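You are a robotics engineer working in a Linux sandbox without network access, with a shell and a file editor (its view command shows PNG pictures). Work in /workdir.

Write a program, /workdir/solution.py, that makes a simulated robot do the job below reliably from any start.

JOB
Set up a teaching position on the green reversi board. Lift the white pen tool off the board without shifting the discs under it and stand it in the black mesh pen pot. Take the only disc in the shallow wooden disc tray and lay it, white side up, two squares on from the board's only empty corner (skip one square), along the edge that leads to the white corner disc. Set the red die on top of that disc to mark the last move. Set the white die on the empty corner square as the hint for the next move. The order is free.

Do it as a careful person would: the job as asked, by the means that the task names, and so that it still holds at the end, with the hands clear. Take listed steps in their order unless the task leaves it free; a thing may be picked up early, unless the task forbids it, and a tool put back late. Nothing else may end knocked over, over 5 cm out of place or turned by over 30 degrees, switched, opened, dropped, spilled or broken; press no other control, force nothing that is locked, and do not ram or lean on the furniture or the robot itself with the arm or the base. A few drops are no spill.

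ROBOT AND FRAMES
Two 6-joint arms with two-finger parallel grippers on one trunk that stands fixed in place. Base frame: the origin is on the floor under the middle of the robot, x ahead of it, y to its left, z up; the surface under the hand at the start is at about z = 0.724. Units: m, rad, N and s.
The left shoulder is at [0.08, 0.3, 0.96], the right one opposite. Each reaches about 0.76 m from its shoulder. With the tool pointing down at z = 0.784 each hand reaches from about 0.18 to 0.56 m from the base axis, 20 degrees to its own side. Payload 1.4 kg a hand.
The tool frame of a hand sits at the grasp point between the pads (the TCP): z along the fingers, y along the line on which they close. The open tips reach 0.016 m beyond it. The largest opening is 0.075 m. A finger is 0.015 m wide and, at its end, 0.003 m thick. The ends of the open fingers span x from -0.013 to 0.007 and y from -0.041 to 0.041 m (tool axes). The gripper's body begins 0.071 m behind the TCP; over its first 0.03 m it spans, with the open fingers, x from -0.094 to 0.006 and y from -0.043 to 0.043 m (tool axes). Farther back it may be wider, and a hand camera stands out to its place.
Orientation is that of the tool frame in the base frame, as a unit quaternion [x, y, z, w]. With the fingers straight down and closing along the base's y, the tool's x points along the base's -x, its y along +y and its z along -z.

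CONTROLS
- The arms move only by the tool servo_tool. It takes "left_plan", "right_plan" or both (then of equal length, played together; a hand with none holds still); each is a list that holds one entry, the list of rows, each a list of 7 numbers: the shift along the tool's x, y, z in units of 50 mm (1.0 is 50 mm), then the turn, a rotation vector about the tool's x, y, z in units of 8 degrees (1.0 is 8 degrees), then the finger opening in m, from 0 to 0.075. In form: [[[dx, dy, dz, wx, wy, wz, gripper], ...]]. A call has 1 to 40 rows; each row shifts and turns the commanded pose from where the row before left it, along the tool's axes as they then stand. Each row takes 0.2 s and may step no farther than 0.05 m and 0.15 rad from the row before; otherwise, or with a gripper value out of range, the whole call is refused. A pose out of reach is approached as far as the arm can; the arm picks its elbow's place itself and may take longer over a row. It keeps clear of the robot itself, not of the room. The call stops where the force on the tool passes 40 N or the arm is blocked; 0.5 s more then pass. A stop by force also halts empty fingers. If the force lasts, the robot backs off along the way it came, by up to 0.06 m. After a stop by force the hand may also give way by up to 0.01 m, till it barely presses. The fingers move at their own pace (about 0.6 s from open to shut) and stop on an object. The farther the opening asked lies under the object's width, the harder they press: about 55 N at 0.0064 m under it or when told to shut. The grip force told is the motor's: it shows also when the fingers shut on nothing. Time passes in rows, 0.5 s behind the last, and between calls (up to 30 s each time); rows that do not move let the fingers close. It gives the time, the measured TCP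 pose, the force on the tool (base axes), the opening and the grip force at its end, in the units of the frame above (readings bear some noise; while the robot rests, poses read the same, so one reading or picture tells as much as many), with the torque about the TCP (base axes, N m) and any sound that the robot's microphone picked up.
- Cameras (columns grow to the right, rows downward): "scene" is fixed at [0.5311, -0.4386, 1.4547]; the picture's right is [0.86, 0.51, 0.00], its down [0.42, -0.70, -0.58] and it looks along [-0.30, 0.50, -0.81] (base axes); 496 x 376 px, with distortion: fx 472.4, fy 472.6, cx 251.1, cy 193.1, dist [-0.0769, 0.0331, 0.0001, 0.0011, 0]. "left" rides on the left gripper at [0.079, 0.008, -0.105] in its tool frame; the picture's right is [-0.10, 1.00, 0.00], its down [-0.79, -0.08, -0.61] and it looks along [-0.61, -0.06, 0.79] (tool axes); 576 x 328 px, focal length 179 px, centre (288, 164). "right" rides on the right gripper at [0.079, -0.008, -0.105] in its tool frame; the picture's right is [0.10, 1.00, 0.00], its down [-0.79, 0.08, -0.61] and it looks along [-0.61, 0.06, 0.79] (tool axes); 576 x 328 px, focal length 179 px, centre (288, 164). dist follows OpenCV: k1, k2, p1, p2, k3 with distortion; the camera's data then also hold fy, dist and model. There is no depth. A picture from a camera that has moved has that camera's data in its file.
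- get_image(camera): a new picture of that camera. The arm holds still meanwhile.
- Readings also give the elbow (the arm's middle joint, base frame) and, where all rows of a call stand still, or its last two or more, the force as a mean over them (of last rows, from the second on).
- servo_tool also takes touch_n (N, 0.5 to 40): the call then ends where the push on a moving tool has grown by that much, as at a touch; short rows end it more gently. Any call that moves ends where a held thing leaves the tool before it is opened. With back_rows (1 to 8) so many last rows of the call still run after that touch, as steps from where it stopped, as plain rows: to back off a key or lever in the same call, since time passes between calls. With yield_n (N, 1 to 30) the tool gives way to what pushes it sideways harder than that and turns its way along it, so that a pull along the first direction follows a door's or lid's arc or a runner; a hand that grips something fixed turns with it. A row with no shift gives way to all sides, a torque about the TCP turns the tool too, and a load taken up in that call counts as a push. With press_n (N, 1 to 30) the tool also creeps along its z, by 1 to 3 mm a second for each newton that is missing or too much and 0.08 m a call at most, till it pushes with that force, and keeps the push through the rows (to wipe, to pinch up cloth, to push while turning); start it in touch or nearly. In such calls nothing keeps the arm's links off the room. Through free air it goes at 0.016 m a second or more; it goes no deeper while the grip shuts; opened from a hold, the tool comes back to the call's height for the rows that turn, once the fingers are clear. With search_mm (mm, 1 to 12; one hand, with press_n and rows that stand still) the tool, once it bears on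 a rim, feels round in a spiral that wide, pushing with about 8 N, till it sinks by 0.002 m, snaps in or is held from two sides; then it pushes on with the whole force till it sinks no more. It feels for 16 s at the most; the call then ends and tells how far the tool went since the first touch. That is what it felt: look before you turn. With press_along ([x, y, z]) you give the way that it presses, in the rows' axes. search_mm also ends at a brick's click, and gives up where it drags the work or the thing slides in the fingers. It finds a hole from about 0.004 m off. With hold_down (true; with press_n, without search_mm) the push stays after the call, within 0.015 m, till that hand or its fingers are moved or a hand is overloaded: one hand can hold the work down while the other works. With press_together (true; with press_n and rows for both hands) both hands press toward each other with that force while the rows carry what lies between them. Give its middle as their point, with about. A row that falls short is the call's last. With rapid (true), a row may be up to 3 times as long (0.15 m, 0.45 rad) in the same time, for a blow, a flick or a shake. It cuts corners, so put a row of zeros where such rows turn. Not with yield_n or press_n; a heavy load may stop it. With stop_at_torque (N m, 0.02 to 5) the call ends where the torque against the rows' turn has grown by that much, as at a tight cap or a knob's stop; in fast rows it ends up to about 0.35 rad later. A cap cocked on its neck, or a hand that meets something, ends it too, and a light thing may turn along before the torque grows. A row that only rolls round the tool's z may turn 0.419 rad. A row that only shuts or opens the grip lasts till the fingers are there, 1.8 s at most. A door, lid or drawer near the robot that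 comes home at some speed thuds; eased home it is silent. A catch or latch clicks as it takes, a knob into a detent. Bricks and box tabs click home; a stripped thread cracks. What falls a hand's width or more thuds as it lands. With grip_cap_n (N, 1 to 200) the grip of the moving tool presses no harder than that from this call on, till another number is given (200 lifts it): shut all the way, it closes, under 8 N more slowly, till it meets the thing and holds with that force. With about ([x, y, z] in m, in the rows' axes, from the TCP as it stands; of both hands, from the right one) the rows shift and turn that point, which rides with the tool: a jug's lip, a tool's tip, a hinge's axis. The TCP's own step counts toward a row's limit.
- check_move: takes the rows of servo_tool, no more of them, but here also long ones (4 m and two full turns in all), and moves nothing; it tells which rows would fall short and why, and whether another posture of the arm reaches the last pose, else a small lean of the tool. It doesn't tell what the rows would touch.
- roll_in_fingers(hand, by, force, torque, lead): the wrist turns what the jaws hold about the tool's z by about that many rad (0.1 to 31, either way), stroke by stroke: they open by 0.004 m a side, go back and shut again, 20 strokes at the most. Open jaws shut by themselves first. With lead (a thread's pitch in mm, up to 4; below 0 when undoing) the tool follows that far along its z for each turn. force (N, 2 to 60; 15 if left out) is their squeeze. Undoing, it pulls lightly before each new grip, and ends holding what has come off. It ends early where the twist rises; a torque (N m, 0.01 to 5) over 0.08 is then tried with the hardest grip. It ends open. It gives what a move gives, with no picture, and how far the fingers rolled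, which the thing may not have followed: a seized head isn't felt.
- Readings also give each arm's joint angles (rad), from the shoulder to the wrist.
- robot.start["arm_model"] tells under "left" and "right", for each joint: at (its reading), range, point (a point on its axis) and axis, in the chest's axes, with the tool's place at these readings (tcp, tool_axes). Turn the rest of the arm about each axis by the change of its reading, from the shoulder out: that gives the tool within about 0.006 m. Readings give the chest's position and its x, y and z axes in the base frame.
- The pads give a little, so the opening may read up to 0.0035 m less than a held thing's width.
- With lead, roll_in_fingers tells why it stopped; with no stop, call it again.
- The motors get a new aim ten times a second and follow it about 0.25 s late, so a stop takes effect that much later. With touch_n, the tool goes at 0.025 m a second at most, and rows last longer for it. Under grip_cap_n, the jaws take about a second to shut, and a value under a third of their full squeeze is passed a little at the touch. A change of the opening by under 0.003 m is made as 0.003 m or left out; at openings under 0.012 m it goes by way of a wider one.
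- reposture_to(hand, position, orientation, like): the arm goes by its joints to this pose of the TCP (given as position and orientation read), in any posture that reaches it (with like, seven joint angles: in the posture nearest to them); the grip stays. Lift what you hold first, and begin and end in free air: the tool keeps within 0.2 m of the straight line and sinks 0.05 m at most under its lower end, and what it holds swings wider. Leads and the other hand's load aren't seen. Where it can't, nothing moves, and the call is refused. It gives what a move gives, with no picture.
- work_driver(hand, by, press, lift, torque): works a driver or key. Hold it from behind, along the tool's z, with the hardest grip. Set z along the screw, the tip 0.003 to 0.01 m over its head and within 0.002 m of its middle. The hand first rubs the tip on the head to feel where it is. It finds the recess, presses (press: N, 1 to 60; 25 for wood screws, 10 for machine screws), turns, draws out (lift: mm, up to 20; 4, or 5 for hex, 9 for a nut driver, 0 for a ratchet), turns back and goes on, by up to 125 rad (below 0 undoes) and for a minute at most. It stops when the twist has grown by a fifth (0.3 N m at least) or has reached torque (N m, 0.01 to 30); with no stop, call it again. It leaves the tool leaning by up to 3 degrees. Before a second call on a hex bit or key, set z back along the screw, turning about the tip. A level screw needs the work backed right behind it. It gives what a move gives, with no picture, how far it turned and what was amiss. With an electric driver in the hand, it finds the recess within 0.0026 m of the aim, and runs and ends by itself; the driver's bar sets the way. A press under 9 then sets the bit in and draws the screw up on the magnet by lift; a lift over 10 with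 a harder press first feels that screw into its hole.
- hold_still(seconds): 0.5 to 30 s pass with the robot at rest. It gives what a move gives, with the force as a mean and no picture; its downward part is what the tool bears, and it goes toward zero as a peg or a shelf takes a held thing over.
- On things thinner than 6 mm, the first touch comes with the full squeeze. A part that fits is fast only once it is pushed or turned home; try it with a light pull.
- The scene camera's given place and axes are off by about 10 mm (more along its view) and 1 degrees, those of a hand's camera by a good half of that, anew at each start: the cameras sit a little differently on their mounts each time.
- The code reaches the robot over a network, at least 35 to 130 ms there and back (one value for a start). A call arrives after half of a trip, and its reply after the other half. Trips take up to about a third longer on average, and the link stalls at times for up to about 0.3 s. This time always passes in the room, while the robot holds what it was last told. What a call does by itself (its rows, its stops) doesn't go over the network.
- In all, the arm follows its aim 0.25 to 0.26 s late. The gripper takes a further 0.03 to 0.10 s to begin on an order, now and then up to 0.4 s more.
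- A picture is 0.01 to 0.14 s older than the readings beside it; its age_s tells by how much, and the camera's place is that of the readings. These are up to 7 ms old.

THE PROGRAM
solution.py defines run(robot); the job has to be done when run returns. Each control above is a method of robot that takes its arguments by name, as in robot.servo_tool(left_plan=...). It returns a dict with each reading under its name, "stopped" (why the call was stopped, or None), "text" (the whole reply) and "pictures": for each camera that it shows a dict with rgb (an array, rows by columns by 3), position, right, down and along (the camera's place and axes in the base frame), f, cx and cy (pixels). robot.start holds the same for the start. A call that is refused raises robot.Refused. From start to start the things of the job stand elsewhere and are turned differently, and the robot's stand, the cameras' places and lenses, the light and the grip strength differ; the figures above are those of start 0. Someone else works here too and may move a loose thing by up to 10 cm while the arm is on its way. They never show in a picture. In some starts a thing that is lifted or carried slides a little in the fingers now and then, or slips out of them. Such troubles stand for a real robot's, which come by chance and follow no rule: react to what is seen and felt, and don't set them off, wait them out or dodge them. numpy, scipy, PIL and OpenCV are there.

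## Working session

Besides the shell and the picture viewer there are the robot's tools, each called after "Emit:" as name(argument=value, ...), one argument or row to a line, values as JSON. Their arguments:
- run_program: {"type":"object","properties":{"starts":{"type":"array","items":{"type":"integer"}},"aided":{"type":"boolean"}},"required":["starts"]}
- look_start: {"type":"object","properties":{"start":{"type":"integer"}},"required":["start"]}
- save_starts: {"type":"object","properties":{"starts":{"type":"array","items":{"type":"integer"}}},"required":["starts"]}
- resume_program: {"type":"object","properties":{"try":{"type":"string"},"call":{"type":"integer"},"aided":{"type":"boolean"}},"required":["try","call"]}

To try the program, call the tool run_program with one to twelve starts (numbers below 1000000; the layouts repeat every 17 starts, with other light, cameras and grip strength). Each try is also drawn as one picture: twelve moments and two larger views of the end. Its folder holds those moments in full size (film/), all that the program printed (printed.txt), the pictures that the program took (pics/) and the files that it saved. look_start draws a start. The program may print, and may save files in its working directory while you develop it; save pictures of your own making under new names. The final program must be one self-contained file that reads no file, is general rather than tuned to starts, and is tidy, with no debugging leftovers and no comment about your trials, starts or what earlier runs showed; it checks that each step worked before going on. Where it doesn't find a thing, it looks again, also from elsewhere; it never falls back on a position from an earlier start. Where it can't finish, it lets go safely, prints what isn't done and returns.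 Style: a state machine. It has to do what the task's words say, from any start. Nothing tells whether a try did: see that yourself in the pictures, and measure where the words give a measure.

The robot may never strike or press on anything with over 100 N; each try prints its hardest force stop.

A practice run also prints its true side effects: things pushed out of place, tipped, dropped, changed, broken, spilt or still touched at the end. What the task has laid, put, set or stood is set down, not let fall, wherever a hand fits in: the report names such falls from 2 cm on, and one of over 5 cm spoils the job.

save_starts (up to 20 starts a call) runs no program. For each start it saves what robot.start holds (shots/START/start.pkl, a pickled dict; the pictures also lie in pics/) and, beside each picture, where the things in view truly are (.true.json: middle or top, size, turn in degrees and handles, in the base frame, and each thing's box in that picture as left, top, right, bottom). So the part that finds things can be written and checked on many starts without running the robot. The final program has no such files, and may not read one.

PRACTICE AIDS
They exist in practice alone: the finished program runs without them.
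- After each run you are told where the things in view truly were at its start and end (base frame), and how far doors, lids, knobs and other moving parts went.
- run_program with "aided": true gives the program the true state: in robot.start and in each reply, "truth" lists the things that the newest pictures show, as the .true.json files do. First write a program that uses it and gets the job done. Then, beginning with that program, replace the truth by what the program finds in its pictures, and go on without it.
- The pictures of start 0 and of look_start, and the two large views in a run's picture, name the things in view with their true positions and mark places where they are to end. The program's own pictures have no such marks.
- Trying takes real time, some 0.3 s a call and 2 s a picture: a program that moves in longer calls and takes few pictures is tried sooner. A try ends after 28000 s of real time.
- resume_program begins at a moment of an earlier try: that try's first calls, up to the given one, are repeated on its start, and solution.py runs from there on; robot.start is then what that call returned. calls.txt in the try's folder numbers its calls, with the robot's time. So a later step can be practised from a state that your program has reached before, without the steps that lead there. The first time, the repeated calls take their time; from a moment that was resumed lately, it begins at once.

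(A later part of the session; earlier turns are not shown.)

```bash
cd /workdir && cat src/g1_room.py src/g2_see.py
```

```text
# ---------------------------------------------------------------- planning

class Room:
    """A height map of all that the hands have to keep clear of."""

    CELL, CORNER, SHAPE = 0.003, np.array([0.1, -0.6]), (440, 250)
    LEVELS = np.r_[np.arange(0, 0.05, 0.004), np.arange(0.05, 0.21, 0.01)]

    def __init__(self, table, solids):
        self.table, self.height = table, np.zeros(self.SHAPE, np.float32)
        for solid in sorted(solids, key=lambda solid: solid[:, 2].max()):
            fill(self.height, (solid[:, :2] - self.CORNER) / self.CELL, solid[:, 2].max() - table)

    def gaps(self):
        return np.stack([cv2.distanceTransform(np.uint8(self.height <= level + 0.001), cv2.DIST_L2, 5)
                         for level in self.LEVELS[:-1]], -1).clip(0, 100) * self.CELL

    def cells(self, points):
        cells = np.clip(np.round((points[:, :2] - self.CORNER) / self.CELL), 0, np.array(self.SHAPE[::-1]) - 1)
        return tuple(cells.astype(int).T[::-1])

    def hides(self, view, pixels, height):
        """Whether something stands between the camera and what these pixels see at that height."""
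        levels = self.LEVELS[self.table + self.LEVELS > height + 0.002]
        return np.any([self.height[self.cells(view.ground(pixels, self.table + level))] > level
                       for level in levels[self.table + levels < view.pose[2, 3]]], 0)

    def clearance(self, points, floor=0.0):
        """The points' distances from all that rises above the floor's height."""
        tops = self.table + self.LEVELS[1:]
        use = tops > floor + 0.0045
        return np.hypot(self.gaps[self.cells(points)][:, use], np.maximum(points[:, 2:] - tops[use], 0)).min(1)

    def freedom(self, pose, opening, floor):
        """A hand's clearance in multiples of what it should have; the fingertips need least."""
        local = hand_points(opening)
        points = transform(pose, local)
        above = np.where(local[:, 2] < -0.04, points[:, 2] - floor, 1)
        return (np.minimum(self.clearance(points, floor), above) / (0.0056 - 0.1 * local[:, 2])).min()


def pinch_pose(thing, point, axes):
    """The tool's pose with its open tips beside a thing that lies on this point."""
    fingers = np.vstack([finger(side, thing.width + SPARE)[:2] for side in (-1, 1)]).reshape(-1, 3)
    position = point - axes @ PINCH
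    position[2] = point[2] + thing.gap - (fingers @ axes[2]).min()
    return frame(axes, position)


def rate(arm, room, pose, opening, floor, cost=0.0):
    """How good a pose is to work in; None if it can't be had."""
    freedom = room.freedom(pose, opening, floor)
    ease = arm.ease(pose) if freedom > 0.4 else -1
    if ease > 0.02:
        ease = min(ease, arm.ease(shifted(pose, HOVER * UP)))
    if ease < 0.02:
        return None
    turn = np.angle(np.exp(1j * (yaw_of(pose @ twist([0, 0, 0, 0, 0, np.pi])) - arm.bearing(pose[:3, 3]))))
    return -1 / min(freedom, 2.5) - 0.08 / min(ease, 0.4) - 0.05 * turn ** 2 - cost


def pinched(tool, pose, thing):
    """A thing's pose in the tool frame once the fingers have centred and squared it."""
    local = inverse(tool) @ pose
    across = [local[:3, :3] @ heading(turn + np.pi / 2) for turn in thing.turns]
    nearest = max(across, key=lambda axis: axis[1])
    middle = thing.points[:, 2].max() / 2 * UP
    if thing is THINGS["pen"]:
        middle[0] = transform(inverse(local), PINCH)[0]
    axes = rotation(np.cross(nearest, [0, 1, 0])) @ local[:3, :3]
    return frame(axes, transform(local, middle) * [1, 0, 1] - axes @ middle)


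def release_options(arm, world, name, in_hand):
    thing, room, target = THINGS[name], world.room(name), world.target(name)
    ahead = -inverse(in_hand)[:3, 0]
    for turn in np.radians(np.arange(-100, 101, 20)):
        yaw = arm.bearing(target) + turn - np.arctan2(ahead[1], ahead[0])
        pose = upright(target, yaw) @ inverse(in_hand)
        yield rate(arm, room, pose, thing.width + 0.012, target[2]), pose


def plan_release(arm, world, name, in_hand):
    choice = best(release_options(arm, world, name, in_hand))
    if choice is None:
        raise Trouble(f"the {name}'s place is out of reach")
    return choice[1]


def plan_grasp(arms, world, name):
    """The arm and the tool's pose for a grasp from which the thing can be set down level."""
    thing, room, pose = THINGS[name], world.room(name), world.where[name]
    if name == "pen":
        arm, point = arms["right"], transform(pose, [0.012, 0, 0])
        grasps = [(pitch, pinch_pose(thing, point, tool_axes(yaw_of(pose) + np.pi, pitch)))
                  for pitch in np.radians([5, 12, 20, 28])]
        options = [(rate(arm, room, grasp, thing.width + SPARE, point[2]), pitch, grasp) for pitch, grasp in grasps]
        choice = best((None if rating is None else rating - pitch, grasp) for rating, pitch, grasp in options)
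        if choice:
            return arm, choice[1]
        raise Trouble("the pen is out of reach")
    options = []
    for arm, pitch in itertools.product(arms.values(), np.radians([6, 14, 20, 26, 32, 38])):
        grasps = [(roll, pinch_pose(thing, pose[:3, 3], tool_axes(yaw_of(pose) + turn, pitch, roll)))
                  for turn in thing.turns for roll in thing.rolls]
        take = best((rate(arm, room, grasp, thing.width + SPARE, pose[2, 3], 2 * abs(roll)), grasp)
                    for roll, grasp in grasps)
        leave = take and best(release_options(arm, world, name, pinched(take[1], pose, thing)))
        if leave:
            options.append((take[0] + leave[0] - 2 * (pitch - 0.3) ** 2, (arm, take[1])))
    if not options:
        raise Trouble(f"the {name} is out of reach")
    return best(options)[1]


def pen_upright(position, lean, spin):
    """The pen with its point down; lean is a rotation vector, position is its middle."""
    axes = rotation(lean) @ rotation(spin * UP) @ rotation([0, np.pi / 2, 0])
    return frame(axes, position - axes @ (PEN_HEIGHT / 2 * UP))


def plan_hand_over(giver, taker, world, in_hand):
    """The giver's pose with the pen's tail up, and the taker's pose in the pen's frame."""
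    room, options = world.room("pen"), []
    grasps = []
    for quarter in range(4):
        axes = rotation([quarter * np.pi / 2, 0, 0]) @ rotation([0, np.pi / 2 - 0.4, 0])
        grasps.append(frame(axes, [0.02 - PEN_HALF, 0, PEN_HEIGHT / 2] - axes @ PINCH))
    for x, y, height, yaw, pitch in itertools.product((0.34, 0.42), (-0.03, 0.05), (0.13, 0.16), (0.8, 1.2, 1.57),
                                                      (1.3, 1.55)):
        offer = frame(tool_axes(yaw, pitch), [x, y, world.board.table + height])
        clear = room.clearance(transform(offer, np.vstack([hand_points(0.05), transform(in_hand, PEN_POINT)]))).min()
        ease = giver.ease(offer) if clear > 0.02 else -1
        if ease < 0.05:
            continue
        for grasp in grasps:
            take = offer @ in_hand @ grasp
            gap = cdist(transform(offer, hand_points(0.05)), transform(take, hand_points(0.05))).min()
            both = min(ease, taker.ease(take), taker.ease(shifted(take, 0.06 * UP))) if gap > 0.02 else -1
            if both > 0.05:
                options.append((2 * min(both, 0.4) + 10 * min(gap, 0.04) - take[2, 2] - 2 * height, (offer, grasp)))
    if not options:
        raise Trouble("the hands can't meet")
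    return best(options)[1]


def plan_stand(arm, world, in_hand, stands):
    """The pen's best pose among these (rating, foot, direction of its tail)."""
    room, options = world.room("pen"), []
    for (rating, foot, up), spin in itertools.product(stands, np.radians(np.arange(0, 360, 30))):
        pen = pen_upright(foot + PEN_HALF * up, np.arccos(up[2]) * unit(np.cross(UP, up)), spin)
        tool = pen @ inverse(in_hand)
        freedom = room.freedom(tool, PEN_WIDTH + 0.03, world.board.table)
        ease = min(arm.ease(tool), arm.ease(shifted(tool, 0.13 * up))) if freedom > 0.4 else -1
        if ease > 0.05:
            options.append((rating - 1 / min(freedom, 2.5) + 2 * min(ease, 0.3), pen))
    if not options:
        raise Trouble("the pen can't be set down")
    return best(options)[1]


def stands_in_pot(world):
    """Stands on the pot's floor that are clear of the pencil and lean the way the pen will rest."""
    steps, stands = np.linspace(0, 1, 12)[:, None], []
    for foot, mouth in itertools.product(circle(0.019, POT_FLOOR, 16), circle(0.02, POT_HEIGHT, 16)):
        way = (mouth - foot) * [1, 1, 0]
        if not 0.012 < np.linalg.norm(way) < 0.032:
            continue
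        rest = next(spot for spot in mouth + np.arange(0, 0.04, 0.001)[:, None] * unit(way)
                    if np.linalg.norm(spot[:2]) > POT_RADIUS - PEN_WIDTH / 2)
        swept = np.vstack([foot + steps * (top - foot) for top in (mouth, rest)])
        clearance = cdist(swept, world.pencil).min(initial=0.025)
        stands.append((100 * clearance, world.where["pot"][:3, 3] + foot, unit(mouth - foot)))
    return sorted(stands, key=lambda stand: -stand[0])[:8]


def stands_on_table(world, near):
    """Stands on the freest spots of the table near a point; the flatter, the better."""
    spots = lattice(*[np.arange(-0.2, 0.21, 0.04)] * 2, [0]) + [near[0], near[1], world.board.table]
    spots = spots[spots[:, 0] > world.board.solid()[:, 0].min() + 0.05]
    spots = spots[np.argsort(-world.room("pen").clearance(spots))[:4]]
    return [(5 * lean, spot, np.cos(lean) * UP + np.sin(lean) * heading(bearing))
            for spot in spots for lean in (0.7, 1.1) for bearing in np.radians(range(0, 360, 90))]


# ---------------------------------------------------------------- seeing

class Sighting:
    """The pixels round a shape in one picture: where they show its colour and where they lack it."""

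    def __init__(self, view, shape, pose, evidence, room):
        self.view, self.shape = view, shape
        middle = shape.face.mean(0) * [1, 1, 0]
        half = abs(shape.points - middle).max(0)[:2] + 0.014 + 0.1 * shape.width
        corners = view.project(transform(pose, middle + box(half, shape.height)))
        rows, columns = np.nonzero(fill(np.zeros(view.size[::-1], np.uint8), corners, 1))
        self.stride = int(np.sqrt(len(rows) / 2500)) + 1
        self.pixels = np.c_[columns, rows][(rows % self.stride == 0) & (columns % self.stride == 0)]
        free = ~room.hides(view, self.pixels, pose[2, 3] + shape.face[:, 2].max()) if len(self.pixels) else 0
        self.shows, self.lacks = (image[self.pixels[:, 1], self.pixels[:, 0]] * free for image in evidence)
        outline = cv2.convexHull(np.float32(view.project(transform(pose, shape.face))))
        self.area = cv2.contourArea(outline) / self.stride ** 2 + 8
        self.margin = 1.5 + min(0.4 * shape.width, 0.012) * view.scale(pose[:3, 3])

    def outside(self, pose, solids):
        return np.min([beyond(self.view.project(transform(pose, solid)), self.pixels) for solid in solids], 0)

    def score(self, pose):
        face, parts = (np.clip(0.5 - self.outside(pose, solids) / (self.stride + 0.5), 0, 1)
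                       for solids in ([self.shape.face], self.shape.parts))
        return (parts @ self.shows - face @ self.lacks) / self.area

    def verdict(self, pose):
        """The share of the face that is in sight, and by how much it has more of the colour than its surround."""
        gap, seen = self.outside(pose, self.shape.parts), self.shows + self.lacks
        face, ring = self.outside(pose, [self.shape.face]) < -0.5, (gap > 1.5) & (gap < self.margin)
        filled, spilt = (self.shows[zone].sum() / (seen[zone].sum() + 1) for zone in (face, ring))
        return seen[face].sum() / self.area, filled - spilt


def fit_shape(shape, sightings, guess, turns):
    """The pose in the plane of the guess that fits the pictures best, starting from each of these turns."""
    scale = np.array([0.005, 0.005, min(0.4, 0.012 / shape.length)])[:2 + (len(shape.yaws) > 1)]
    middle = upright(shape.face.mean(0))

    def moved(change, turn):
        x, y, yaw = np.r_[change * scale, 0][:3]
        return guess @ middle @ upright([x, y, 0], yaw + turn) @ inverse(middle)

    def cost(change, turn):
        return 0.002 * change @ change - sum(sighting.score(moved(change, turn)) for sighting in sightings)

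    def descend(turn):
        change = np.zeros(len(scale))
        for size in (1.0, -0.6):
            simplex = change + size * np.vstack([0 * scale, np.eye(len(scale))])
            change = minimize(cost, change, (turn,), "Nelder-Mead",
                              options={"initial_simplex": simplex, "xatol": 0.04, "fatol": 1, "maxfev": 150}).x
        return -cost(change, turn), moved(change, turn)

    return best(map(descend, turns))[1]


def stands_out(views, colour, points):
    """How much more of a colour these points show than their surround, in all pictures but the most telling."""
    shows, seen = [], 0
    for view in views:
        shade, pixels = view.colours[colour], view.project(points)
        visible = sample(np.float32(~view.hidden), pixels)
        shows.append(visible * sample(shade - blur(shade, 0.014 * view.scale(points.reshape(-1, 3)[0])), pixels))
        seen = seen + visible
    return (np.sum(shows, 0) - np.max(shows, 0)) / np.maximum(seen - 1, 1.5)


class World:
    """What lies where on the table."""

    STEP = 0.002
    PLANE = lattice(np.arange(0.15, 0.75, STEP), np.arange(-0.55, 0.6, STEP), [0]).reshape(300, -1, 3)

    def __init__(self, board):
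        self.board, self.where, self.clutter = board, {}, []
        self.corner, self.square = board.targets()
        self.pencil = self.pen_end = np.zeros((0, 3))  # points, from the pot's foot
        self.pen_at_pot = False

    def target(self, name):
        if name == "red die":
            return self.where["disc"][:3, 3] + DISC_HEIGHT * UP
        return transform(self.board.pose, Board.CELLS[self.square if name == "disc" else self.corner])

    def in_place(self, name):
        if name == "pen":
            return len(self.pen_end) > 0
        if name not in self.where or name == "red die" and not self.in_place("disc"):
            return False
        return np.linalg.norm(self.where[name][:3, 3] - self.target(name)) < THINGS[name].tolerance

    def missing(self):
        return {name for name in ("pot", *THINGS) if name not in self.where} - ({"pen"} if len(self.pen_end) else set())

    def solids(self, name):
        return [transform(self.where[name], part) for part in SHAPES[name].parts]

    def room(self, without):
        board = self.board
        slab = [box([BOARD_HALF] * 2, 0)] + walls(np.full(2, BOARD_HALF), BOARD_HALF - 4.03 * SQUARE, BOARD_RIM)
        solids = [transform(board.pose, solid) for solid in slab] + board.discs() + self.clutter
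        for name in self.where.keys() - {without}:
            parts = walls(TRAY_HALF, TRAY_WALL, TRAY_HEIGHT) if name == "tray" else SHAPES[name].parts
            solids += [transform(self.where[name], part) for part in parts]
        if "pot" in self.where and without != "pot":
            solids += [self.where["pot"][:3, 3] + point + box([0.005] * 2, 0.005)
                       for point in np.vstack([self.pencil, self.pen_end])]
        return Room(board.table, solids)

    def on_board(self, points):
        return abs(transform(inverse(self.board.pose), points)[..., :2]).max(-1) < BOARD_HALF

    def grounded(self, name, pose):
        """The pose, set down on what lies under it."""
        point, height = pose[:3, 3], self.board.table
        if self.on_board(point):
            discs = self.board.discs() + (self.solids("disc") if name != "disc" and "disc" in self.where else [])
            nearest = min(np.linalg.norm((disc.mean(0) - point)[:2]) for disc in discs)
            height = self.board.top + DISC_HEIGHT * (name == "pen" or nearest < DISC_RADIUS)
        elif name in THINGS and "tray" in self.where:
            height += TRAY_FLOOR * (abs(transform(inverse(self.where["tray"]), point)[:2]) < TRAY_HALF).all()
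        return shifted(pose, (height - point[2]) * UP)

    def evidence(self, name, view):
        """Where a picture shows a thing's colour, unless another thing accounts for that, and where it doesn't."""
        colour = SHAPES[name].colour
        alike = [solid for other in self.where if other != name and SHAPES[other].colour == colour
                 for solid in self.solids(other)]
        if colour == "white":
            alike += self.board.discs(white_only=name == "pen")
        elif colour == "black":
            alike.append(self.board.solid())
        shade = view.colours[colour]
        return shade * ~(view.hidden | view.silhouette(alike, 1)), (1 - shade) * ~view.hidden

    def candidates(self, name, views):
        """The poses at which a thing's face stands out most from its surround."""
        shape = SHAPES[name]
        level = self.board.table + 0.002 + shape.face[:, 2].mean() + BOARD_HEIGHT * self.on_board(self.PLANE)
        plane = self.PLANE + level[..., None] * UP
        shows, lacks = sum(sample(np.dstack(self.evidence(name, view)), view.project(plane))
                           for view in views).transpose(2, 0, 1)
        shade, margin = (shows + 0.1) / (shows + lacks + 0.4), min(0.5 * shape.width, 0.014)
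        span = int((shape.length * 0.7 + 2 * margin) / self.STEP)
        window, matches = lattice(*[np.arange(-span, span + 1) * self.STEP] * 2, [0]), []
        for yaw in shape.yaws:
            local = (window @ rotation(yaw * UP))[:, :2]
            face = beyond(shape.face[:, :2], local) < 0
            gap = np.min([beyond(part[:, :2], local) for part in shape.parts], 0)
            ring = (gap > 0.003) & (gap < 0.003 + margin)
            kernel = np.float32(face / face.sum() - ring / ring.sum()).reshape(2 * span + 1, -1)
            matches.append(cv2.filter2D(shade, -1, kernel))
        match, yaws = np.max(matches, 0).ravel(), shape.yaws[np.argmax(matches, 0)].ravel()
        points = plane.reshape(-1, 3)
        for _ in range(3):
            peak = match.argmax()
            yield upright(points[peak], yaws[peak])
            match[np.linalg.norm(points - points[peak], axis=1) < shape.length] = -1

    def fit(self, name, views, guess, turns=(0,), sights=0.4):
        """How convincing the best pose near a guess is if it should be in sight that often, and that pose."""
        shape, room = SHAPES[name], self.room(name)
        sightings = [Sighting(view, shape, guess, self.evidence(name, view), room) for view in views]
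        sightings = [sighting for sighting in sightings if (sighting.shows + sighting.lacks).sum() > 10]
        if not sightings:
            return 0, guess
        pose = fit_shape(shape, sightings, guess, turns)
        shares, contrasts = np.array([sighting.verdict(pose) for sighting in sightings]).T
        return shares @ contrasts / max(shares.sum(), sights), pose

    def locate(self, name, views):
        """Finds a thing near its last place, or else anywhere; it is forgotten if the pictures don't show it."""
        shape, quality, pose = SHAPES[name], 0, self.where.pop(name, None)
        if pose is not None:
            quality, pose = self.fit(name, views, self.grounded(name, pose), shape.twins, 0.6)
        if quality < shape.contrast:
            quality, pose = best(self.fit(name, views, self.grounded(name, guess), shape.twins, 1.4)
                                 for guess in self.candidates(name, views))
        if quality >= shape.contrast:
            self.where[name] = self.fit(name, views, self.grounded(name, pose), shape.twins)[1]

    def look_closer(self, name, view):
        """A thing's pose by a picture from close by, or None if it isn't where it was."""
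        quality, pose = self.fit(name, [view], self.where[name], SHAPES[name].twins)
        if quality < 0.6 * SHAPES[name].contrast:
            return None
        self.where[name] = self.grounded(name, pose)
        return self.where[name]

    def look_into_pot(self, views):
        """Finds the pot, the pencil in it and, if the pen was brought there, its white end above the rim."""
        self.pen_end = self.pen_end[:0]
        self.locate("pot", views)
        if "pot" not in self.where:
            return
        pot, bearings = self.where["pot"][:3, 3], np.radians(np.arange(0, 360, 6))
        rods = np.array([pencil_line(foot, top) for foot in bearings[::2] for top in bearings])
        quality, rod = best(zip(stands_out(views, "green", pot + rods).mean(1), rods))
        if quality > 0.15:
            self.pencil = rod
        spots = lattice(*[np.arange(-0.054, 0.055, 0.003)] * 2, np.arange(POT_HEIGHT + 0.015, 0.137, 0.003))
        spots = spots[np.linalg.norm(spots[:, :2], axis=1) < 0.054]
        quality, spot = best(zip(stands_out(views, "white", pot + spots), spots))
        self.dbg = quality
        if self.pen_at_pot and quality > 0.35:
            self.pen_end = spot + circle(0.006, 0.004, 6)

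    def carve(self, views):
        """Finds what else stands on the table: columns through which the pictures show no wood."""
        levels, cells = np.arange(0, 0.15, 0.012), self.PLANE[::3, ::3] + self.board.table * UP
        known = [self.board.solid()] + [solid for name in self.where for solid in self.solids(name)]
        bare = covered = 0
        for view in views:
            pixels = view.project(cells[:, :, None] + levels[:, None] * UP)
            telling = ~(view.hidden | view.silhouette(known, 3))
            bare = bare + sample(view.colours["wood"] * telling, pixels)
            covered = covered + sample((1 - view.colours["wood"]) * telling, pixels)
        behind_table = np.cumsum((bare[..., 0] > 1.5) & (covered[..., 0] < 0.3), 0) > 8
        tops = np.cumprod(covered > 2 * bare + 1.2, 2).sum(2) * 0.012 * behind_table
        self.clutter = [cell + box([0.003] * 2, top) for cell, top in zip(cells[tops > 0.02], tops[tops > 0.02])]

    def recognise(self, views, held):
        self.clutter = []
        self.look_into_pot(views)
        for name in SHAPES:
            if name not in (held, "pot") and not (name == "pen" and self.in_place(name)):
                self.locate(name, views)
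        self.carve(views)
```

```bash
cd /workdir && cat src/h_job.py dev.py logs.py
```

```text
# ---------------------------------------------------------------- the job

class Job:
    """The state machine: each state is a method that returns the next state."""

    def __init__(self, robot):
        self.rig = Rig(robot)
        self.left, self.right = self.rig.arms["left"], self.rig.arms["right"]
        self.tries, self.open_steps = dict.fromkeys(THINGS, 0), list(THINGS)
        self.world = self.name = self.arm = self.grasp = self.in_hand = self.carry_on = None
        self.setbacks = 0

    def run(self):
        state, troubles = self.calibrate, 0
        while state is not None:
            try:
                state = state()
            except Trouble as trouble:
                print(f"Trouble: {trouble}.")
                troubles += 1
                state = self.recover if troubles < TROUBLES else self.give_up if troubles == TROUBLES else None
        print("Not done: " + ", ".join(self.open_steps) + "." if self.open_steps else "The position is set up.")

    # ------------------------------------------------------------ ways

    @property
    def table(self):
        return self.rig.board.table if self.rig.board else TABLE_GUESS

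    def holds(self, arm):
        return self.in_hand is not None and arm is self.arm

    def travel(self, arm, goal):
        """Goes to a pose by the lowest way that is clear."""
        room, start = self.world and self.world.where and self.world.room(None), arm.pose
        points = hand_points(arm.opening)
        if self.holds(arm):
            points = np.vstack([points, transform(self.in_hand, THINGS[self.name].points)])
        options = []
        for height in (0, 0.07, 0.1, 0.14, 0.19, 0.25, 0.3) if room else (0.22, 0.18, 0):
            corners = [shifted(pose, max(0, self.table + height - pose[2, 3]) * UP) for pose in (start, goal)]
            rise, whole = arm.path(corners[:1], 0.03), arm.path(corners + [goal], 0.03)
            if whole is None:
                continue
            across = arm.path(corners, 0.03)[len(rise) - 1:]
            poses = [reading @ arm.departure(joints, arm.error) for reading, joints in across]
            clearance = min(room.clearance(transform(pose, points)).min() for pose in poses) if room else 1
            options.append((clearance, whole))
            if clearance > 0.016:
                break
        self.rig.follow(arm, best(options)[1] if options else None)

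    def park(self, arm):
        side = np.sign(arm.points[0, 1])
        spot = np.r_[arm.points[0, :2], self.table + 0.26 + 0.04 * self.holds(arm)] + 0.22 * heading(0.4 * side)
        if np.linalg.norm(arm.pose[:3, 3] - spot) > 0.05:
            self.travel(arm, frame(tool_axes(0.2 * side, 0), spot))

    def other(self, arm):
        return self.left if arm is self.right else self.right

    def look_at(self, arm, target, turn=0.0, pitch=0.12, roll=0.0, distance=0.24):
        """A picture of the hand's camera, taken toward a point from the nearest pose within reach."""
        self.park(self.other(arm))
        for lean in np.arange(pitch, 0.9, 0.12):
            axes = tool_axes(arm.bearing(target) + turn, lean, roll)
            pose = frame(axes, target + axes[:, 2] * distance / axes[2, 2])
            if arm.ease(pose) > 0.05:
                self.travel(arm, pose)
                break
        return self.rig.look(arm.name)

    def overview(self, arm, bearing, distance):
        return self.look_at(arm, np.r_[arm.points[0, :2], self.table] + distance * heading(bearing))

    def look_around(self):
        """Takes pictures from more and more places until all things are found."""
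        for arm in (self.right, self.left):
            self.park(arm)
        views, held = [self.rig.look("scene")], self.name if self.in_hand is not None else None
        self.rig.board.follow(views[0])
        enough = 4 if self.world.where else 5
        for name, bearing, distance in SURVEY_VIEWS:
            if not self.holds(self.rig.arms[name]):
                views.append(self.overview(self.rig.arms[name], bearing, distance))
                if len(views) >= enough:
                    self.world.recognise(views, held)
                    if self.world.missing() <= {held}:
                        break

    def lower(self, goal, heights, way=UP, arm=None):
        """Comes down in steps, since each step corrects the one before."""
        for height in heights:
            self.rig.move(arm or self.arm, shifted(goal, height * way), step=0.01)

    def has_hold(self):
        return -0.008 < self.arm.opening - THINGS[self.name].width < 0.007 and self.arm.grip == 0

    def check_hold(self):
        if not self.has_hold():
            raise Trouble(f"the {self.name} isn't in the {self.arm.name} hand")

    def let_go(self, spare, rise):
        """Opens the hand and draws it up."""
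        arm = self.arm
        self.rig.set_grip(arm, THINGS[self.name].width + spare)
        self.in_hand = None
        self.rig.move(arm, shifted(arm.pose, 0.012 * UP), shifted(arm.pose, rise * UP), step=0.01)

    def aim(self):
        """Corrects the grasp by a close look; False if the thing lies too differently for that."""
        before = self.world.where[self.name]
        now = self.world.look_closer(self.name, self.rig.look(self.arm.name))
        if now is None:
            raise Trouble(f"the {self.name} isn't where it was")
        change = untwist(inverse(before) @ now)
        self.grasp = now @ inverse(before) @ self.grasp
        return np.linalg.norm(change[:3]) < 0.01 and abs(change[5]) < 0.3

    def set_down(self, goal):
        """Lowers the held thing on to its support, and lets go."""
        self.lower(goal, (0.003, -0.0005))
        self.rig.settle(self.arm, goal, 0.002, 2)
        self.check_hold()
        self.world.where[self.name] = self.world.grounded(self.name, self.arm.pose @ self.in_hand)
        self.let_go(0.012, HOVER)

    # ------------------------------------------------------------ states

    def calibrate(self):
        """Finds the board, and learns from its grid where the hands and cameras truly are."""
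        rig = self.rig
        for arm in (self.left, self.right):
            self.park(arm)
        if rig.board is None:
            scene = rig.look("scene")
            rig.board = Board.find(scene)
            if rig.board is None:
                raise Trouble("the board isn't in view")
            rig.board.note(scene)
            rig.scene_pose, rig.bare_table = scene.pose, rig.board.table_beside(scene)
            rig.whites["scene"] = rig.board.white_in([scene])
        for arm in (self.right, self.left):
            middle, side = rig.board.pose[:3, 3], np.sign(arm.points[0, 1])
            target = middle - 0.12 * heading(arm.bearing(middle))
            views = [self.look_at(arm, target, side * turn, pitch, roll, distance)
                     for turn, pitch, roll, distance in CALIBRATION_VIEWS]
            fitted = [view for view in views if view.fitted]
            for view in fitted:
                rig.board.note(view)
            bearings = [0.9, 0.5, 0.0, 0.7, 1.1, 0.25]
            while len(fitted) < 3 or not arm.learn_fingertips(views):
                if len(fitted) < 3 or not bearings:
                    raise Trouble(f"the {arm.name} hand's camera can't be calibrated")
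                views.append(self.overview(arm, side * bearings.pop(0), 0.42))
            rig.whites[arm.name] = rig.board.white_in(fitted)
        if rig.board.targets() is None:
            raise Trouble("the board's corners aren't clear")
        self.world = World(rig.board)
        return self.survey

    def survey(self):
        """Looks at the whole table and chooses the open step that has been tried least."""
        world = self.world
        self.look_around()
        self.open_steps = [name for name in THINGS if not world.in_place(name)]
        ready = [name for name in self.open_steps if name in world.where and self.tries[name] < TRIES
                 and {"red die": world.in_place("disc"), "pen": "pot" in world.where}.get(name, True)]
        if not ready:
            return self.finish
        self.name = min(ready, key=lambda name: self.tries[name] // 2)
        self.tries[self.name] += 1
        return self.approach

    def approach(self):
        """Goes above the thing until a look from there finds it where it is expected."""
        for _ in range(4):
            self.arm, self.grasp = plan_grasp(self.rig.arms, self.world, self.name)
            self.park(self.other(self.arm))
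            self.travel(self.arm, shifted(self.grasp, HOVER * UP))
            self.rig.set_grip(self.arm, THINGS[self.name].width + SPARE)
            if self.aim():
                self.lower(self.grasp, (0.024,))
                if self.aim():
                    return self.pick
        raise Trouble(f"the {self.name} doesn't stay in its place")

    def pick(self):
        arm = self.arm
        self.lower(self.grasp, (0.011, 0.004, 0))
        self.rig.settle(arm, self.grasp, 0.002, 2)
        self.rig.set_grip(arm, 0.0)
        self.check_hold()
        self.in_hand = pinched(arm.pose, self.world.where.pop(self.name), THINGS[self.name])
        self.carry_on, self.setbacks = self.hand_over if self.name == "pen" else self.place, 0
        self.rig.move(arm, shifted(self.grasp, 0.01 * UP), shifted(self.grasp, HOVER * UP), step=0.008)
        self.check_hold()
        return self.carry_on

    def place(self):
        arm, world = self.arm, self.world
        goal = plan_release(arm, world, self.name, self.in_hand)
        self.travel(arm, shifted(goal, HOVER * UP))
        self.check_hold()
        views = [self.rig.look(arm.name)]
        self.lower(goal, (0.018,))
        views.append(self.rig.look(arm.name))
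        if not any(view.fitted for view in views) and not self.setbacks:
            raise Trouble("the board isn't where it was")
        self.lower(goal, (0.008,))
        if self.name == "disc":
            held = arm.pose @ self.in_hand
            quality, seen = world.fit("disc", [self.rig.look(arm.name)], held)
            if quality > 0.8 and apart(seen, held) > 0.0035:
                self.in_hand, goal = inverse(arm.pose) @ seen, shifted(goal, (held - seen)[:3, 3])
                self.lower(goal, (0.008,))
        self.set_down(goal)
        return self.survey

    def hand_over(self):
        """The right hand turns the pen's tail up, and the left hand takes it from above."""
        giver, taker = self.right, self.left
        offer, grasp = plan_hand_over(giver, taker, self.world, self.in_hand)
        self.travel(giver, offer)
        self.rig.settle(giver, offer, 0.002, 2)
        self.check_hold()
        self.rig.set_grip(taker, PEN_WIDTH + 0.03)
        pen = giver.pose @ self.in_hand
        back = -pen[:3, 0]
        self.travel(taker, shifted(pen @ grasp, 0.06 * back))
        self.lower(pen @ grasp, (0.035, 0.015, 0.005, 0), back, taker)
        self.check_hold()
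        self.rig.set_grip(taker, 0.0)
        if not -0.008 < taker.opening - PEN_WIDTH < 0.007:
            raise Trouble("the left hand missed the pen")
        self.arm, self.in_hand, self.carry_on = taker, pinched(taker.pose, pen, THINGS["pen"]), self.insert
        self.rig.set_grip(giver, PEN_WIDTH + 0.03)
        self.rig.move(giver, giver.pose @ twist([0, 0, -0.06, 0, 0, 0]), step=0.015)
        self.check_hold()
        self.park(giver)
        return self.insert

    def insert(self):
        arm, world = self.arm, self.world
        if "pot" not in world.where:
            raise Trouble("the pot isn't in view")
        before, world.pen_at_pot = world.where["pot"], True
        pen = plan_stand(arm, world, self.in_hand, stands_in_pot(world))
        goal, back = pen @ inverse(self.in_hand), -pen[:3, 0]
        self.travel(arm, shifted(goal, 0.13 * back))
        world.locate("pot", [self.rig.look("scene"), self.rig.look(arm.name)])
        if "pot" not in world.where or apart(world.where["pot"], before) > 0.008:
            raise Trouble("the pot isn't where it was")
        self.lower(goal, (0.11, 0.08, 0.04, 0.012, -0.002), back)
        self.check_hold()
        self.let_go(0.03, 0.07)
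        return self.survey

    def put_back(self):
        """Sets the held thing down where it came from, or else on a free spot."""
        if self.carry_on == self.insert:
            stands = stands_on_table(self.world, self.arm.pose[:3, 3])
            self.grasp = plan_stand(self.arm, self.world, self.in_hand, stands) @ inverse(self.in_hand)
        self.travel(self.arm, shifted(self.grasp, HOVER * UP))
        self.lower(self.grasp, (0.018, 0.008))
        self.set_down(self.grasp)
        return self.survey

    def back_off(self):
        """Opens a hand that has missed or lost its thing, and lifts both hands if they are low."""
        if self.in_hand is not None and not self.has_hold():
            self.in_hand = None
        for arm in (self.left, self.right):
            if arm.grip == 0 and not self.holds(arm):
                self.rig.set_grip(arm, min(max(arm.opening, 0.016) + 0.016, WIDE_OPEN))
            if arm.pose[2, 3] < self.table + 0.22:
                self.rig.move(arm, shifted(arm.pose, 0.05 * UP), step=0.012)

    def recover(self):
        self.back_off()
        if self.in_hand is None:
            return self.survey if self.world else self.calibrate
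        self.setbacks += 1
        if self.setbacks > 2:
            return self.put_back
        self.look_around()
        return self.carry_on

    def give_up(self):
        self.back_off()
        if self.in_hand is not None:
            self.put_back()
        return self.finish

    def finish(self):
        for arm in (self.left, self.right):
            self.park(arm)


def run(robot):
    Job(robot).run()

# ================= development wrapper =================
import pickle, time, sys, traceback
np.set_printoptions(precision=1, suppress=True, linewidth=220)
class Dev:
    def __init__(s): s.truth={}; s.views=[]; s.job=None; s.state=''; s.calls=0; s.dice=None; s.Bt=None; s.t=0; s.events=[]
    def note(s, reply):
        T=reply.get('truth')
        if not T: return
        s.raw=T; s.fresh=set()
        for t in T:
            if t['name']=='board square a eight': s.Bt=frame(np.eye(3),np.array(t['top'])+[3.5*SQUARE,-3.5*SQUARE,0])
        if s.Bt is None: return
        dice=[t for t in T if t['name']=='dice']
        def put(n,t): s.truth[n]=t; s.fresh.add(n)
        if s.dice is None and len(dice)==2: s.dice=True; put('red die',dice[0]); put('white die',dice[1])
        elif len(dice)==2: put('red die',dice[0]); put('white die',dice[1])
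        elif len(dice)==1 and s.dice:
            d=[np.linalg.norm(np.subtract(s.truth[n]['centre'],dice[0]['centre'])) for n in ('red die','white die')]
            n=('red die','white die')[int(np.argmin(d))]
            if min(d)>0.003 and s.job.name in ('red die','white die'): n=s.job.name
            put(n,dice[0])
        for t in T:
            n={'pen tool':'pen','pen pot':'pot','disc tray':'tray','hand gel cap':'gel','pencil':'pencil'}.get(t['name'])
            if n and 'centre' in t: put(n,t)
            if t['name']=='reversi disc':
                c=np.array(t['centre'])-s.Bt[:3,3]
                d=np.linalg.norm(Board.CELLS+[0,0,0.003]-c,axis=1); k=int(d.argmin())
                if k in [6, 7, 15, 22, 23, 31, 39, 48, 51, 52, 55, 59, 60, 62] or d[k]>0.012 or abs(c[2]-0.003)>0.002: put('disc',t)
    def W(s):
        return s.job.rig.board.pose@inverse(s.Bt)
    def poses(s):
        out={}
        if s.Bt is None or not s.job.rig.board: return out
        for n,t in s.truth.items():
            z=t['foot_top_z'][0] if n!='gel' else 0.724
            out[n]=s.W()@upright([*t['centre'][:2],z],np.radians(t['yaw']) if n!='gel' else 0)
        return out
    def centres(s):
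        return {n:transform(s.W(),t['centre']) for n,t in s.truth.items()} if s.Bt is not None and s.job.rig.board else {}
DEV=Dev()
class Proxy:
    def __init__(s,r): s.r=r; s.start=r.start; s.Refused=r.Refused
    def servo_tool(s,**k):
        r=s.r.servo_tool(**k); DEV.calls+=1; DEV.t=r['time']; DEV.reply=r
        extra=[l for l in r['text'].split('\n') if not l.startswith(('left_','right_','chest','time','left joints','right joints'))]
        if extra: print('   [%d] text'%DEV.calls,extra)
        return r
    def get_image(s,**k):
        r=s.r.get_image(**k); DEV.calls+=1; DEV.note(r); DEV.pic=r['pictures'][k['camera']]; return r
_look=Rig.look
def look(self,camera):
    v=_look(self,camera); j=DEV.job
    DEV.views.append(dict(call=DEV.calls,camera=camera,pic=DEV.pic,pose=v.pose,fitted=v.fitted,hidden=np.packbits(v.hidden),state=DEV.state,name=j.name,
        arm=j.arm and j.arm.name,in_hand=j.in_hand,tools={h:(a.pose,a.opening) for h,a in self.arms.items()},truth=DEV.poses(),centres=DEV.centres(),raw=dict(DEV.truth),fresh=set(getattr(DEV,'fresh',()))))
    msg='   [%d] look %s fit %s'%(DEV.calls,camera,v.fitted)
    if v.fitted and camera!='scene': msg+=' s%.0f'%self.arms[camera].surprise
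    c=DEV.centres()
    if j.name in c and j.arm and DEV.state not in('survey',):
        msg+=' true in tool %s tilt %s'%(transform(inverse(j.arm.pose),c[j.name])*1e3,DEV.truth[j.name]['tilt'])
        if j.in_hand is not None: msg+=' held %s'%(transform(j.in_hand,[0,0,THINGS[j.name].points[:,2].max()/2])*1e3)
    print(msg); return v
Rig.look=look
_follow=Rig.follow
def follow(self,arm,path):
    _follow(self,arm,path)
    print('   [%d] t%.0f %s %d rows to'%(DEV.calls,DEV.t,arm.name,len(path)-1),arm.pose[:3,3]*1e3,'err',(arm.reading[:3,3]-path[-1][0][:3,3])*1e3,'F',arm.force,'open %.1f'%(arm.opening*1e3))
Rig.follow=follow
def _err(n):
    w=DEV.job.world; T=DEV.poses()
    if n not in w.where: return n+' ?'
    if n not in T: return n+' %s'%(w.where[n][:3,3]*1e3)
    return n+' e%s'%((w.where[n]-T[n])[:3,3]*1e3)
_rec=World.recognise
def rec(self,views,held):
    _rec(self,views,held)
    print('   [%d] recognise'%DEV.calls,len(views),' '.join(_err(n) for n in SHAPES),'end %.2f'%getattr(self,'dbg',0),'off',[round(1e3*np.linalg.norm(self.where[n][:3,3]-self.target(n)),1) for n in list(THINGS)[:3] if n in self.where and 'disc' in self.where])
World.recognise=rec
_fit=World.fit
def fit(self,name,views,guess,*a,**k):
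    q,p=_fit(self,name,views,guess,*a,**k)
    if len(views)<3: print('   [%d] fit'%DEV.calls,name,'q %.2f'%q,'moved',untwist(inverse(guess)@p)[[0,1,5]]*[1e3,1e3,57.3])
    return q,p
World.fit=fit
def wrap(n):
    f=getattr(Job,n)
    def g(self):
        DEV.state=n; print('==',n,self.name,'cpu %.0f'%time.process_time(),'call',DEV.calls); return f(self)
    setattr(Job,n,g)
for n in STATES: wrap(n)
def run(robot):
    real=sys.stdout; sys.stdout=open('trace.txt','w')
    DEV.job=job=Job(Proxy(robot)); DEV.note(robot.start)
    try: job.run()
    except Exception: traceback.print_exc(file=sys.stdout)
    b=job.rig.board; sys.stdout.close(); sys.stdout=real
    print(''.join([l for l in open('trace.txt') if not l.startswith(('   [','=='))])[-900:])
    pickle.dump(dict(views=DEV.views,board=b and b.__dict__,arms={h:a.__dict__ for h,a in job.rig.arms.items()}),open('log.pkl','wb'))
from core import *
import pickle,glob,sys,time
np.set_printoptions(precision=1,suppress=True,linewidth=220)
def load(d):
    L=pickle.load(open(d+'/log.pkl','rb')); b=Board(L['board']['pose']); b.__dict__.update(L['board']); V=[]
    for e in L['views']:
        v=View(e['pic']); v.__dict__.update({k:x for k,x in e.items() if k not in('pic','hidden')})
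        v.hidden=np.unpackbits(e['hidden']).reshape(v.size[::-1])>0; V.append(v)
    return V,b,L['arms']
def zoom(v,centre,half,scale,solids=(),lines=(),gamma=0.8,hidden=False):
    c=np.round(v.project(centre)).astype(int); img=v.rgb[...,::-1]
    img=(255*(img/255)**gamma).astype(np.uint8)
    if hidden: img=img.copy(); img[v.hidden,0]=200
    M=np.float32([[scale,0,(half-c[0])*scale],[0,scale,(half-c[1])*scale]])
    out=cv2.warpAffine(img,M,(int(2*half*scale),)*2,flags=cv2.INTER_CUBIC)
    for s,col in solids:
        p=(v.project(s)-c+half)*scale; h=cv2.convexHull(np.round(p*8).astype(np.int32)); cv2.polylines(out,[h],True,col,1,cv2.LINE_AA,3)
    for s,col in lines:
        p=(v.project(s)-c+half)*scale; cv2.polylines(out,[np.round(p*8).astype(np.int32)],False,col,1,cv2.LINE_AA,3)
    cv2.putText(out,'%d %s'%(v.call,v.camera),(3,14),0,0.5,(0,255,255),1); return out
def sheet(tiles,cols,f='v/m.png'):
    h=max(t.shape[0] for t in tiles); w=max(t.shape[1] for t in tiles); M=np.zeros((-(-len(tiles)//cols)*h,cols*w,3),np.uint8)
    for k,t in enumerate(tiles): M[k//cols*h:k//cols*h+t.shape[0],k%cols*w:k%cols*w+t.shape[1]]=t
    cv2.imwrite(f,M)
def paint(V,b):
    W={c:b.white_in([v for v in V if v.camera==c and v.state=='calibrate' and v.fitted]) for c in('left','right')}
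    W['scene']=b.white_in([v for v in V if v.camera=='scene' and v.fitted][:1])
    T=b.table_beside([v for v in V if v.camera=='scene' and v.fitted][0])
    for v in V:
        if v.camera in W: v.sort_colours(W[v.camera],T)
    return W
RUNS=['runs/009_start%d'%s for s in (1,3,7,10,14)]+sorted(glob.glob('runs/011_start*'))
```

```bash
cd /workdir && for s in 0 3 100; do echo "#### $s"; grep -E "recognise|==|fit [a-z]|Trouble|fit False" runs/012_start$s/trace.txt | cut -c1-260; done
```

```text
#### 0
== calibrate None cpu 0 call 0
   [3] look scene fit False
   [13] look right fit False
   [24] look left fit False
   [26] look left fit False
== survey None cpu 3 call 26
   [37] recognise 5 tray e[-0.2  0.5  0. ] pot e[ 2.  -1.5  0. ] bottle [571.1 220.1 720.8] red die e[0.3 0.6 0. ] pen e[-3.1  0.5  0.3] disc e[-0.  -0.1  0.5] white die e[0.8 0.2 0. ] end 0.15 off [np.float64(205.1), np.float64(168.2), np.float64(262.8)]
== approach disc cpu 8 call 37
   [41] fit disc q 0.98 moved [0.3 0.3 0. ]
   [43] fit disc q 0.99 moved [0.2 0.  0. ]
== pick disc cpu 9 call 43
== place disc cpu 9 call 49
   [55] fit disc q 0.97 moved [-1.2 -1.   0. ]
== survey disc cpu 10 call 59
   [67] recognise 4 tray e[0.1 0.1 0. ] pot e[ 2.2 -2.   0. ] bottle [570.7 219.5 720.8] red die e[0.5 0.5 0. ] pen e[-3.2  0.9  0.3] disc e[ 0.9 -0.7 -0. ] white die e[0.9 0.3 0. ] end 0.13 off [np.float64(1.3), np.float64(142.7), np.float64(262.9)]
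== approach red die cpu 12 call 67
   [70] fit red die q 0.86 moved [ -1.3  -1.5 -10.9]
   [72] look left fit False true in tool [ 6.1  2.3 34.8] tilt 0
   [72] fit red die q 0.87 moved [ 0.6 -0.8 -3.3]
== pick red die cpu 13 call 72
== place red die cpu 13 call 77
== survey red die cpu 14 call 86
   [94] recognise 4 tray e[-0.   0.4  0. ] pot e[ 2.3 -1.   0. ] bottle [570.9 219.5 720.8] red die e[0.5 0.1 0.3] pen e[-3.  -0.2  0.3] disc e[ 0.7 -0.6  0. ] white die e[0.7 0.3 0. ] end 0.00 off [np.float64(1.4), np.float64(2.6), np.float64(262.8)]
== approach white die cpu 16 call 94
   [97] look left fit False true in tool [20.5 -0.3 46.7] tilt 0
   [97] fit white die q 0.95 moved [ 1.8 -0.5  3.2]
   [99] look left fit False true in tool [14.7 -0.1 31.7] tilt 0
   [99] fit white die q 0.93 moved [-0.3  0.9 -8.3]
== pick white die cpu 17 call 99
== place white die cpu 17 call 104
== survey white die cpu 17 call 113
   [121] recognise 4 tray e[0.1 0.2 0. ] pot e[ 2.2 -0.9  0. ] bottle [570.9 219.5 720.8] red die e[0.4 0.3 0.3] pen e[-3.2 -0.3  0.3] disc e[ 0.8 -0.8  0. ] white die e[ 0.4 -0.7  0. ] end 0.00 off [np.float64(1.4), np.float64(2.6), np.float64(1.4)]
== approach pen cpu 19 call 121
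   [125] fit pen q 0.96 moved [-1.1 -0.2  0.2]
   [127] look right fit False true in tool [-9.3 -2.1 39. ] tilt 0
   [127] fit pen q 0.96 moved [ 0.7 -0.1 -0.3]
== pick pen cpu 20 call 127
== hand_over pen cpu 20 call 132
Trouble: the right arm stopped (stopped in row 6 (right hand): the held thing left the tool; the commanded pose is now the measured one).
== recover pen cpu 21 call 133
== survey pen cpu 21 call 135
   [143] recognise 4 tray e[0.1 0.3 0. ] pot e[ 2.1 -0.8  0. ] bottle [571.  219.5 720.8] red die e[0.6 0.1 0.3] pen e[-3.3 -0.   0.3] disc e[ 0.8 -0.8  0. ] white die e[ 0.4 -0.7  0. ] end 0.01 off [np.float64(1.4), np.float64(2.5), np.float64(1.3)]
== approach pen cpu 24 call 143
   [147] fit pen q 0.95 moved [-0.9 -0.6  0. ]
   [149] fit pen q 0.95 moved [-0.3  0.   0.2]
== pick pen cpu 24 call 149
== hand_over pen cpu 24 call 154
== insert pen cpu 25 call 166
   [169] fit pot q 0.92 moved [-0.5 -0.6  0. ]
   [169] fit pot q 0.92 moved [-0. -0.  0.]
== survey pen cpu 25 call 176
   [184] recognise 4 tray e[0.2 0.3 0. ] pot e[ 0.5 -2.3  0. ] bottle [571.2 219.7 720.8] red die e[0.5 0.3 0.3] pen ? disc e[ 1.1 -0.3 -0. ] white die e[ 0.5 -0.7  0. ] end 0.68 off [np.float64(0.9), np.float64(3.0), np.float64(1.4)]
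== finish pen cpu 27 call 184
#### 3
== calibrate None cpu 0 call 0
   [3] look scene fit False
   [24] look left fit False
   [26] look left fit False
== survey None cpu 3 call 26
   [34] look left fit False
   [37] recognise 5 tray e[-3.8  2.   0. ] pot e[-1.3  1.6  0. ] bottle [663.  164.6 721.6] red die e[0.1 0.5 0. ] pen e[-1.3  0.5  0.3] disc e[-0.1  0.2  0.5] white die e[0.9 0.2 0. ] end 0.12 off [np.float64(205.3), np.float64(163.7), np.float64(223.2)]
== approach disc cpu 8 call 37
   [40] look right fit False true in tool [21.  -5.4 52.1] tilt 0
   [40] fit disc q 0.99 moved [-0.4 -0.3  0. ]
   [42] look right fit False true in tool [11.8 -0.2 37.2] tilt 0
   [42] fit disc q 0.98 moved [-0.2 -0.5  0. ]
== pick disc cpu 9 call 42
== place disc cpu 9 call 48
   [54] fit disc q 0.98 moved [-0.6 -1.4  0. ]
== survey disc cpu 9 call 58
   [62] look left fit False
   [66] look left fit False
   [66] recognise 4 tray e[-6.2  5.3  0. ] pot e[-2.   1.2  0. ] bottle [663.5 161.7 721.6] red die e[0.5 0.4 0. ] pen e[-1.4  0.3  0.3] disc e[ 1.2 -0.8  0. ] white die e[ 1.7 -0.4  0. ] end 0.08 off [np.float64(1.7), np.float64(254.4), np.float64(223.1)]
== approach red die cpu 12 call 66
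   [69] look left fit False true in tool [26.5 -4.5 46. ] tilt 0
   [69] fit red die q 0.87 moved [  0.9  -2.  -10.5]
   [71] look left fit False true in tool [12.4 -1.7 33.8] tilt 0
   [71] fit red die q 0.87 moved [ 0.5  0.5 -4.4]
== pick red die cpu 13 call 71
== place red die cpu 13 call 76
== survey red die cpu 13 call 85
   [89] look left fit False
   [93] look left fit False
   [93] recognise 4 tray e[-5.5  5.   0. ] pot e[-2.   1.4  0. ] bottle [663.4 164.8 721.6] red die e[0.5 0.7 0.3] pen e[-2.1 -0.5  0.3] disc e[ 0.6 -1.2  0. ] white die e[ 1.2 -0.   0. ] end 0.09 off [np.float64(1.0), np.float64(1.9), np.float64(223.1)]
== approach white die cpu 15 call 93
   [96] look left fit False true in tool [17.9  2.9 50.5] tilt 0
   [96] fit white die q 0.96 moved [ 0.2 -1.  -9.9]
   [98] look left fit False true in tool [11.9  0.9 32.3] tilt 0
   [98] fit white die q 0.65 moved [ -0.4   1.3 -10.4]
== pick white die cpu 17 call 98
== place white die cpu 17 call 104
== survey white die cpu 17 call 113
   [117] look left fit False
   [121] look left fit False
   [121] recognise 4 tray e[-6.3  5.2  0. ] pot e[-1.5  1.2  0. ] bottle [663.9 163.5 721.6] red die e[0.4 0.3 0.3] pen e[-2.1 -2.   0.3] disc e[ 0.5 -1.1  0. ] white die e[ 1.5 -1.8  0. ] end 0.09 off [np.float64(1.0), np.float64(1.4), np.float64(3.1)]
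== approach pen cpu 20 call 121
   [125] fit pen q 0.93 moved [-1.9 -1.4  0.3]
   [127] fit pen q 0.93 moved [-0.1  0.2  0.6]
== pick pen cpu 20 call 127
== hand_over pen cpu 20 call 132
== insert pen cpu 21 call 144
   [147] look left fit False true in tool [14.2  1.  54.5] tilt 89 held [18.   0.2 53.4]
   [147] fit pot q 0.95 moved [ 1.5 -2.1  0. ]
   [147] fit pot q 0.95 moved [ 0.1 -0.1  0. ]
== survey pen cpu 22 call 154
   [158] look left fit False
   [162] look left fit False
   [162] recognise 4 tray e[-6.   6.1  0. ] pot e[-2.1  1.1  0. ] bottle [663.7 164.9 721.6] red die e[ 0.6 -0.   0.3] pen ? disc e[ 0.4 -0.1  0. ] white die e[ 1.5 -1.4  0. ] end 0.73 off [np.float64(1.9), np.float64(0.2), np.float64(2.9)]
== finish pen cpu 24 call 162
#### 100
== calibrate None cpu 0 call 0
   [3] look scene fit False
   [13] look right fit False
   [26] look left fit False
   [28] look left fit False
== survey None cpu 3 call 28
   [39] recognise 5 tray e[0.3 1.3 0. ] pot e[-0.4  1.7  0. ] bottle [621.6 199.8 730. ] red die e[ 0.6 -0.1  0. ] pen e[-2.9  0.6  0.3] disc e[0.2 0.3 0.5] white die e[1.5 0.4 0. ] end 0.11 off [np.float64(205.4), np.float64(168.3), np.float64(274.6)]
== approach disc cpu 8 call 39
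   [43] fit disc q 0.99 moved [ 0.4 -0.2  0. ]
   [45] look left fit False true in tool [ 7.6 -1.1 38. ] tilt 0
   [45] fit disc q 0.99 moved [0.1 0.2 0. ]
== pick disc cpu 9 call 45
== place disc cpu 9 call 50
   [56] fit disc q 0.99 moved [-1.3  0.5  0. ]
== survey disc cpu 9 call 60
   [68] recognise 4 tray e[0.4 1.  0. ] pot e[-0.9  2.2  0. ] bottle [621.2 199.5 730. ] red die e[ 0.7 -0.3  0. ] pen e[-2.9  0.3  0.3] disc e[ 0.5 -0.7  0. ] white die e[ 1.4 -0.   0. ] end 0.09 off [np.float64(0.6), np.float64(134.1), np.float64(274.2)]
== approach red die cpu 11 call 68
   [71] fit red die q 0.91 moved [-0.1 -1.1 -3.8]
   [73] fit red die q 0.87 moved [-0.4  0.8  4. ]
== pick red die cpu 13 call 73
== place red die cpu 13 call 79
== survey red die cpu 13 call 88
   [96] recognise 4 tray e[0.4 1.  0. ] pot e[-1.7  2.1  0. ] bottle [621.2 199.8 730. ] red die e[ 1.  -0.2  0.3] pen e[-2.8  0.6  0.3] disc e[ 0.7 -0.8  0. ] white die e[1.3 0.  0. ] end 0.08 off [np.float64(0.4), np.float64(0.6), np.float64(274.2)]
== approach white die cpu 15 call 96
   [99] look left fit False true in tool [21.1  5.2 46.1] tilt 0
   [99] fit white die q 0.95 moved [ 2.5  0.4 14.6]
   [101] look left fit False true in tool [15.7 -0.8 31.2] tilt 0
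   [101] fit white die q 0.92 moved [ 0.5  0.9 -7.1]
== pick white die cpu 16 call 101
== place white die cpu 16 call 106
== survey white die cpu 17 call 115
   [123] recognise 4 tray e[0.5 1.  0. ] pot e[-1.7  1.6  0. ] bottle [621.2 199.5 730. ] red die e[ 1.  -0.2  0.3] pen e[-2.8  0.4  0.3] disc e[ 0.6 -0.8  0. ] white die e[ 1. -0.  0.] end 0.09 off [np.float64(0.5), np.float64(0.8), np.float64(2.0)]
== approach pen cpu 19 call 123
   [127] fit pen q 0.97 moved [-0.7 -0.7 -0.4]
   [129] fit pen q 0.97 moved [-0.2  0.  -0.1]
== pick pen cpu 19 call 129
== hand_over pen cpu 19 call 136
== insert pen cpu 20 call 148
   [151] look left fit False true in tool [19.  -0.7 57.3] tilt 84 held [19.9  0.1 56. ]
   [151] fit pot q 0.88 moved [5.6 0.9 0. ]
   [151] fit pot q 0.88 moved [0. 0. 0.]
== survey pen cpu 21 call 158
   [166] recognise 4 tray e[0.4 0.8 0. ] pot e[-1.6  1.5  0. ] bottle [621.1 199.3 730. ] red die e[ 0.9 -0.5  0.3] pen ? disc e[ 0.6 -0.6  0. ] white die e[ 0.9 -0.2 -0. ] end 0.69 off [np.float64(0.6), np.float64(0.3), np.float64(1.8)]
== finish pen cpu 23 call 166
```

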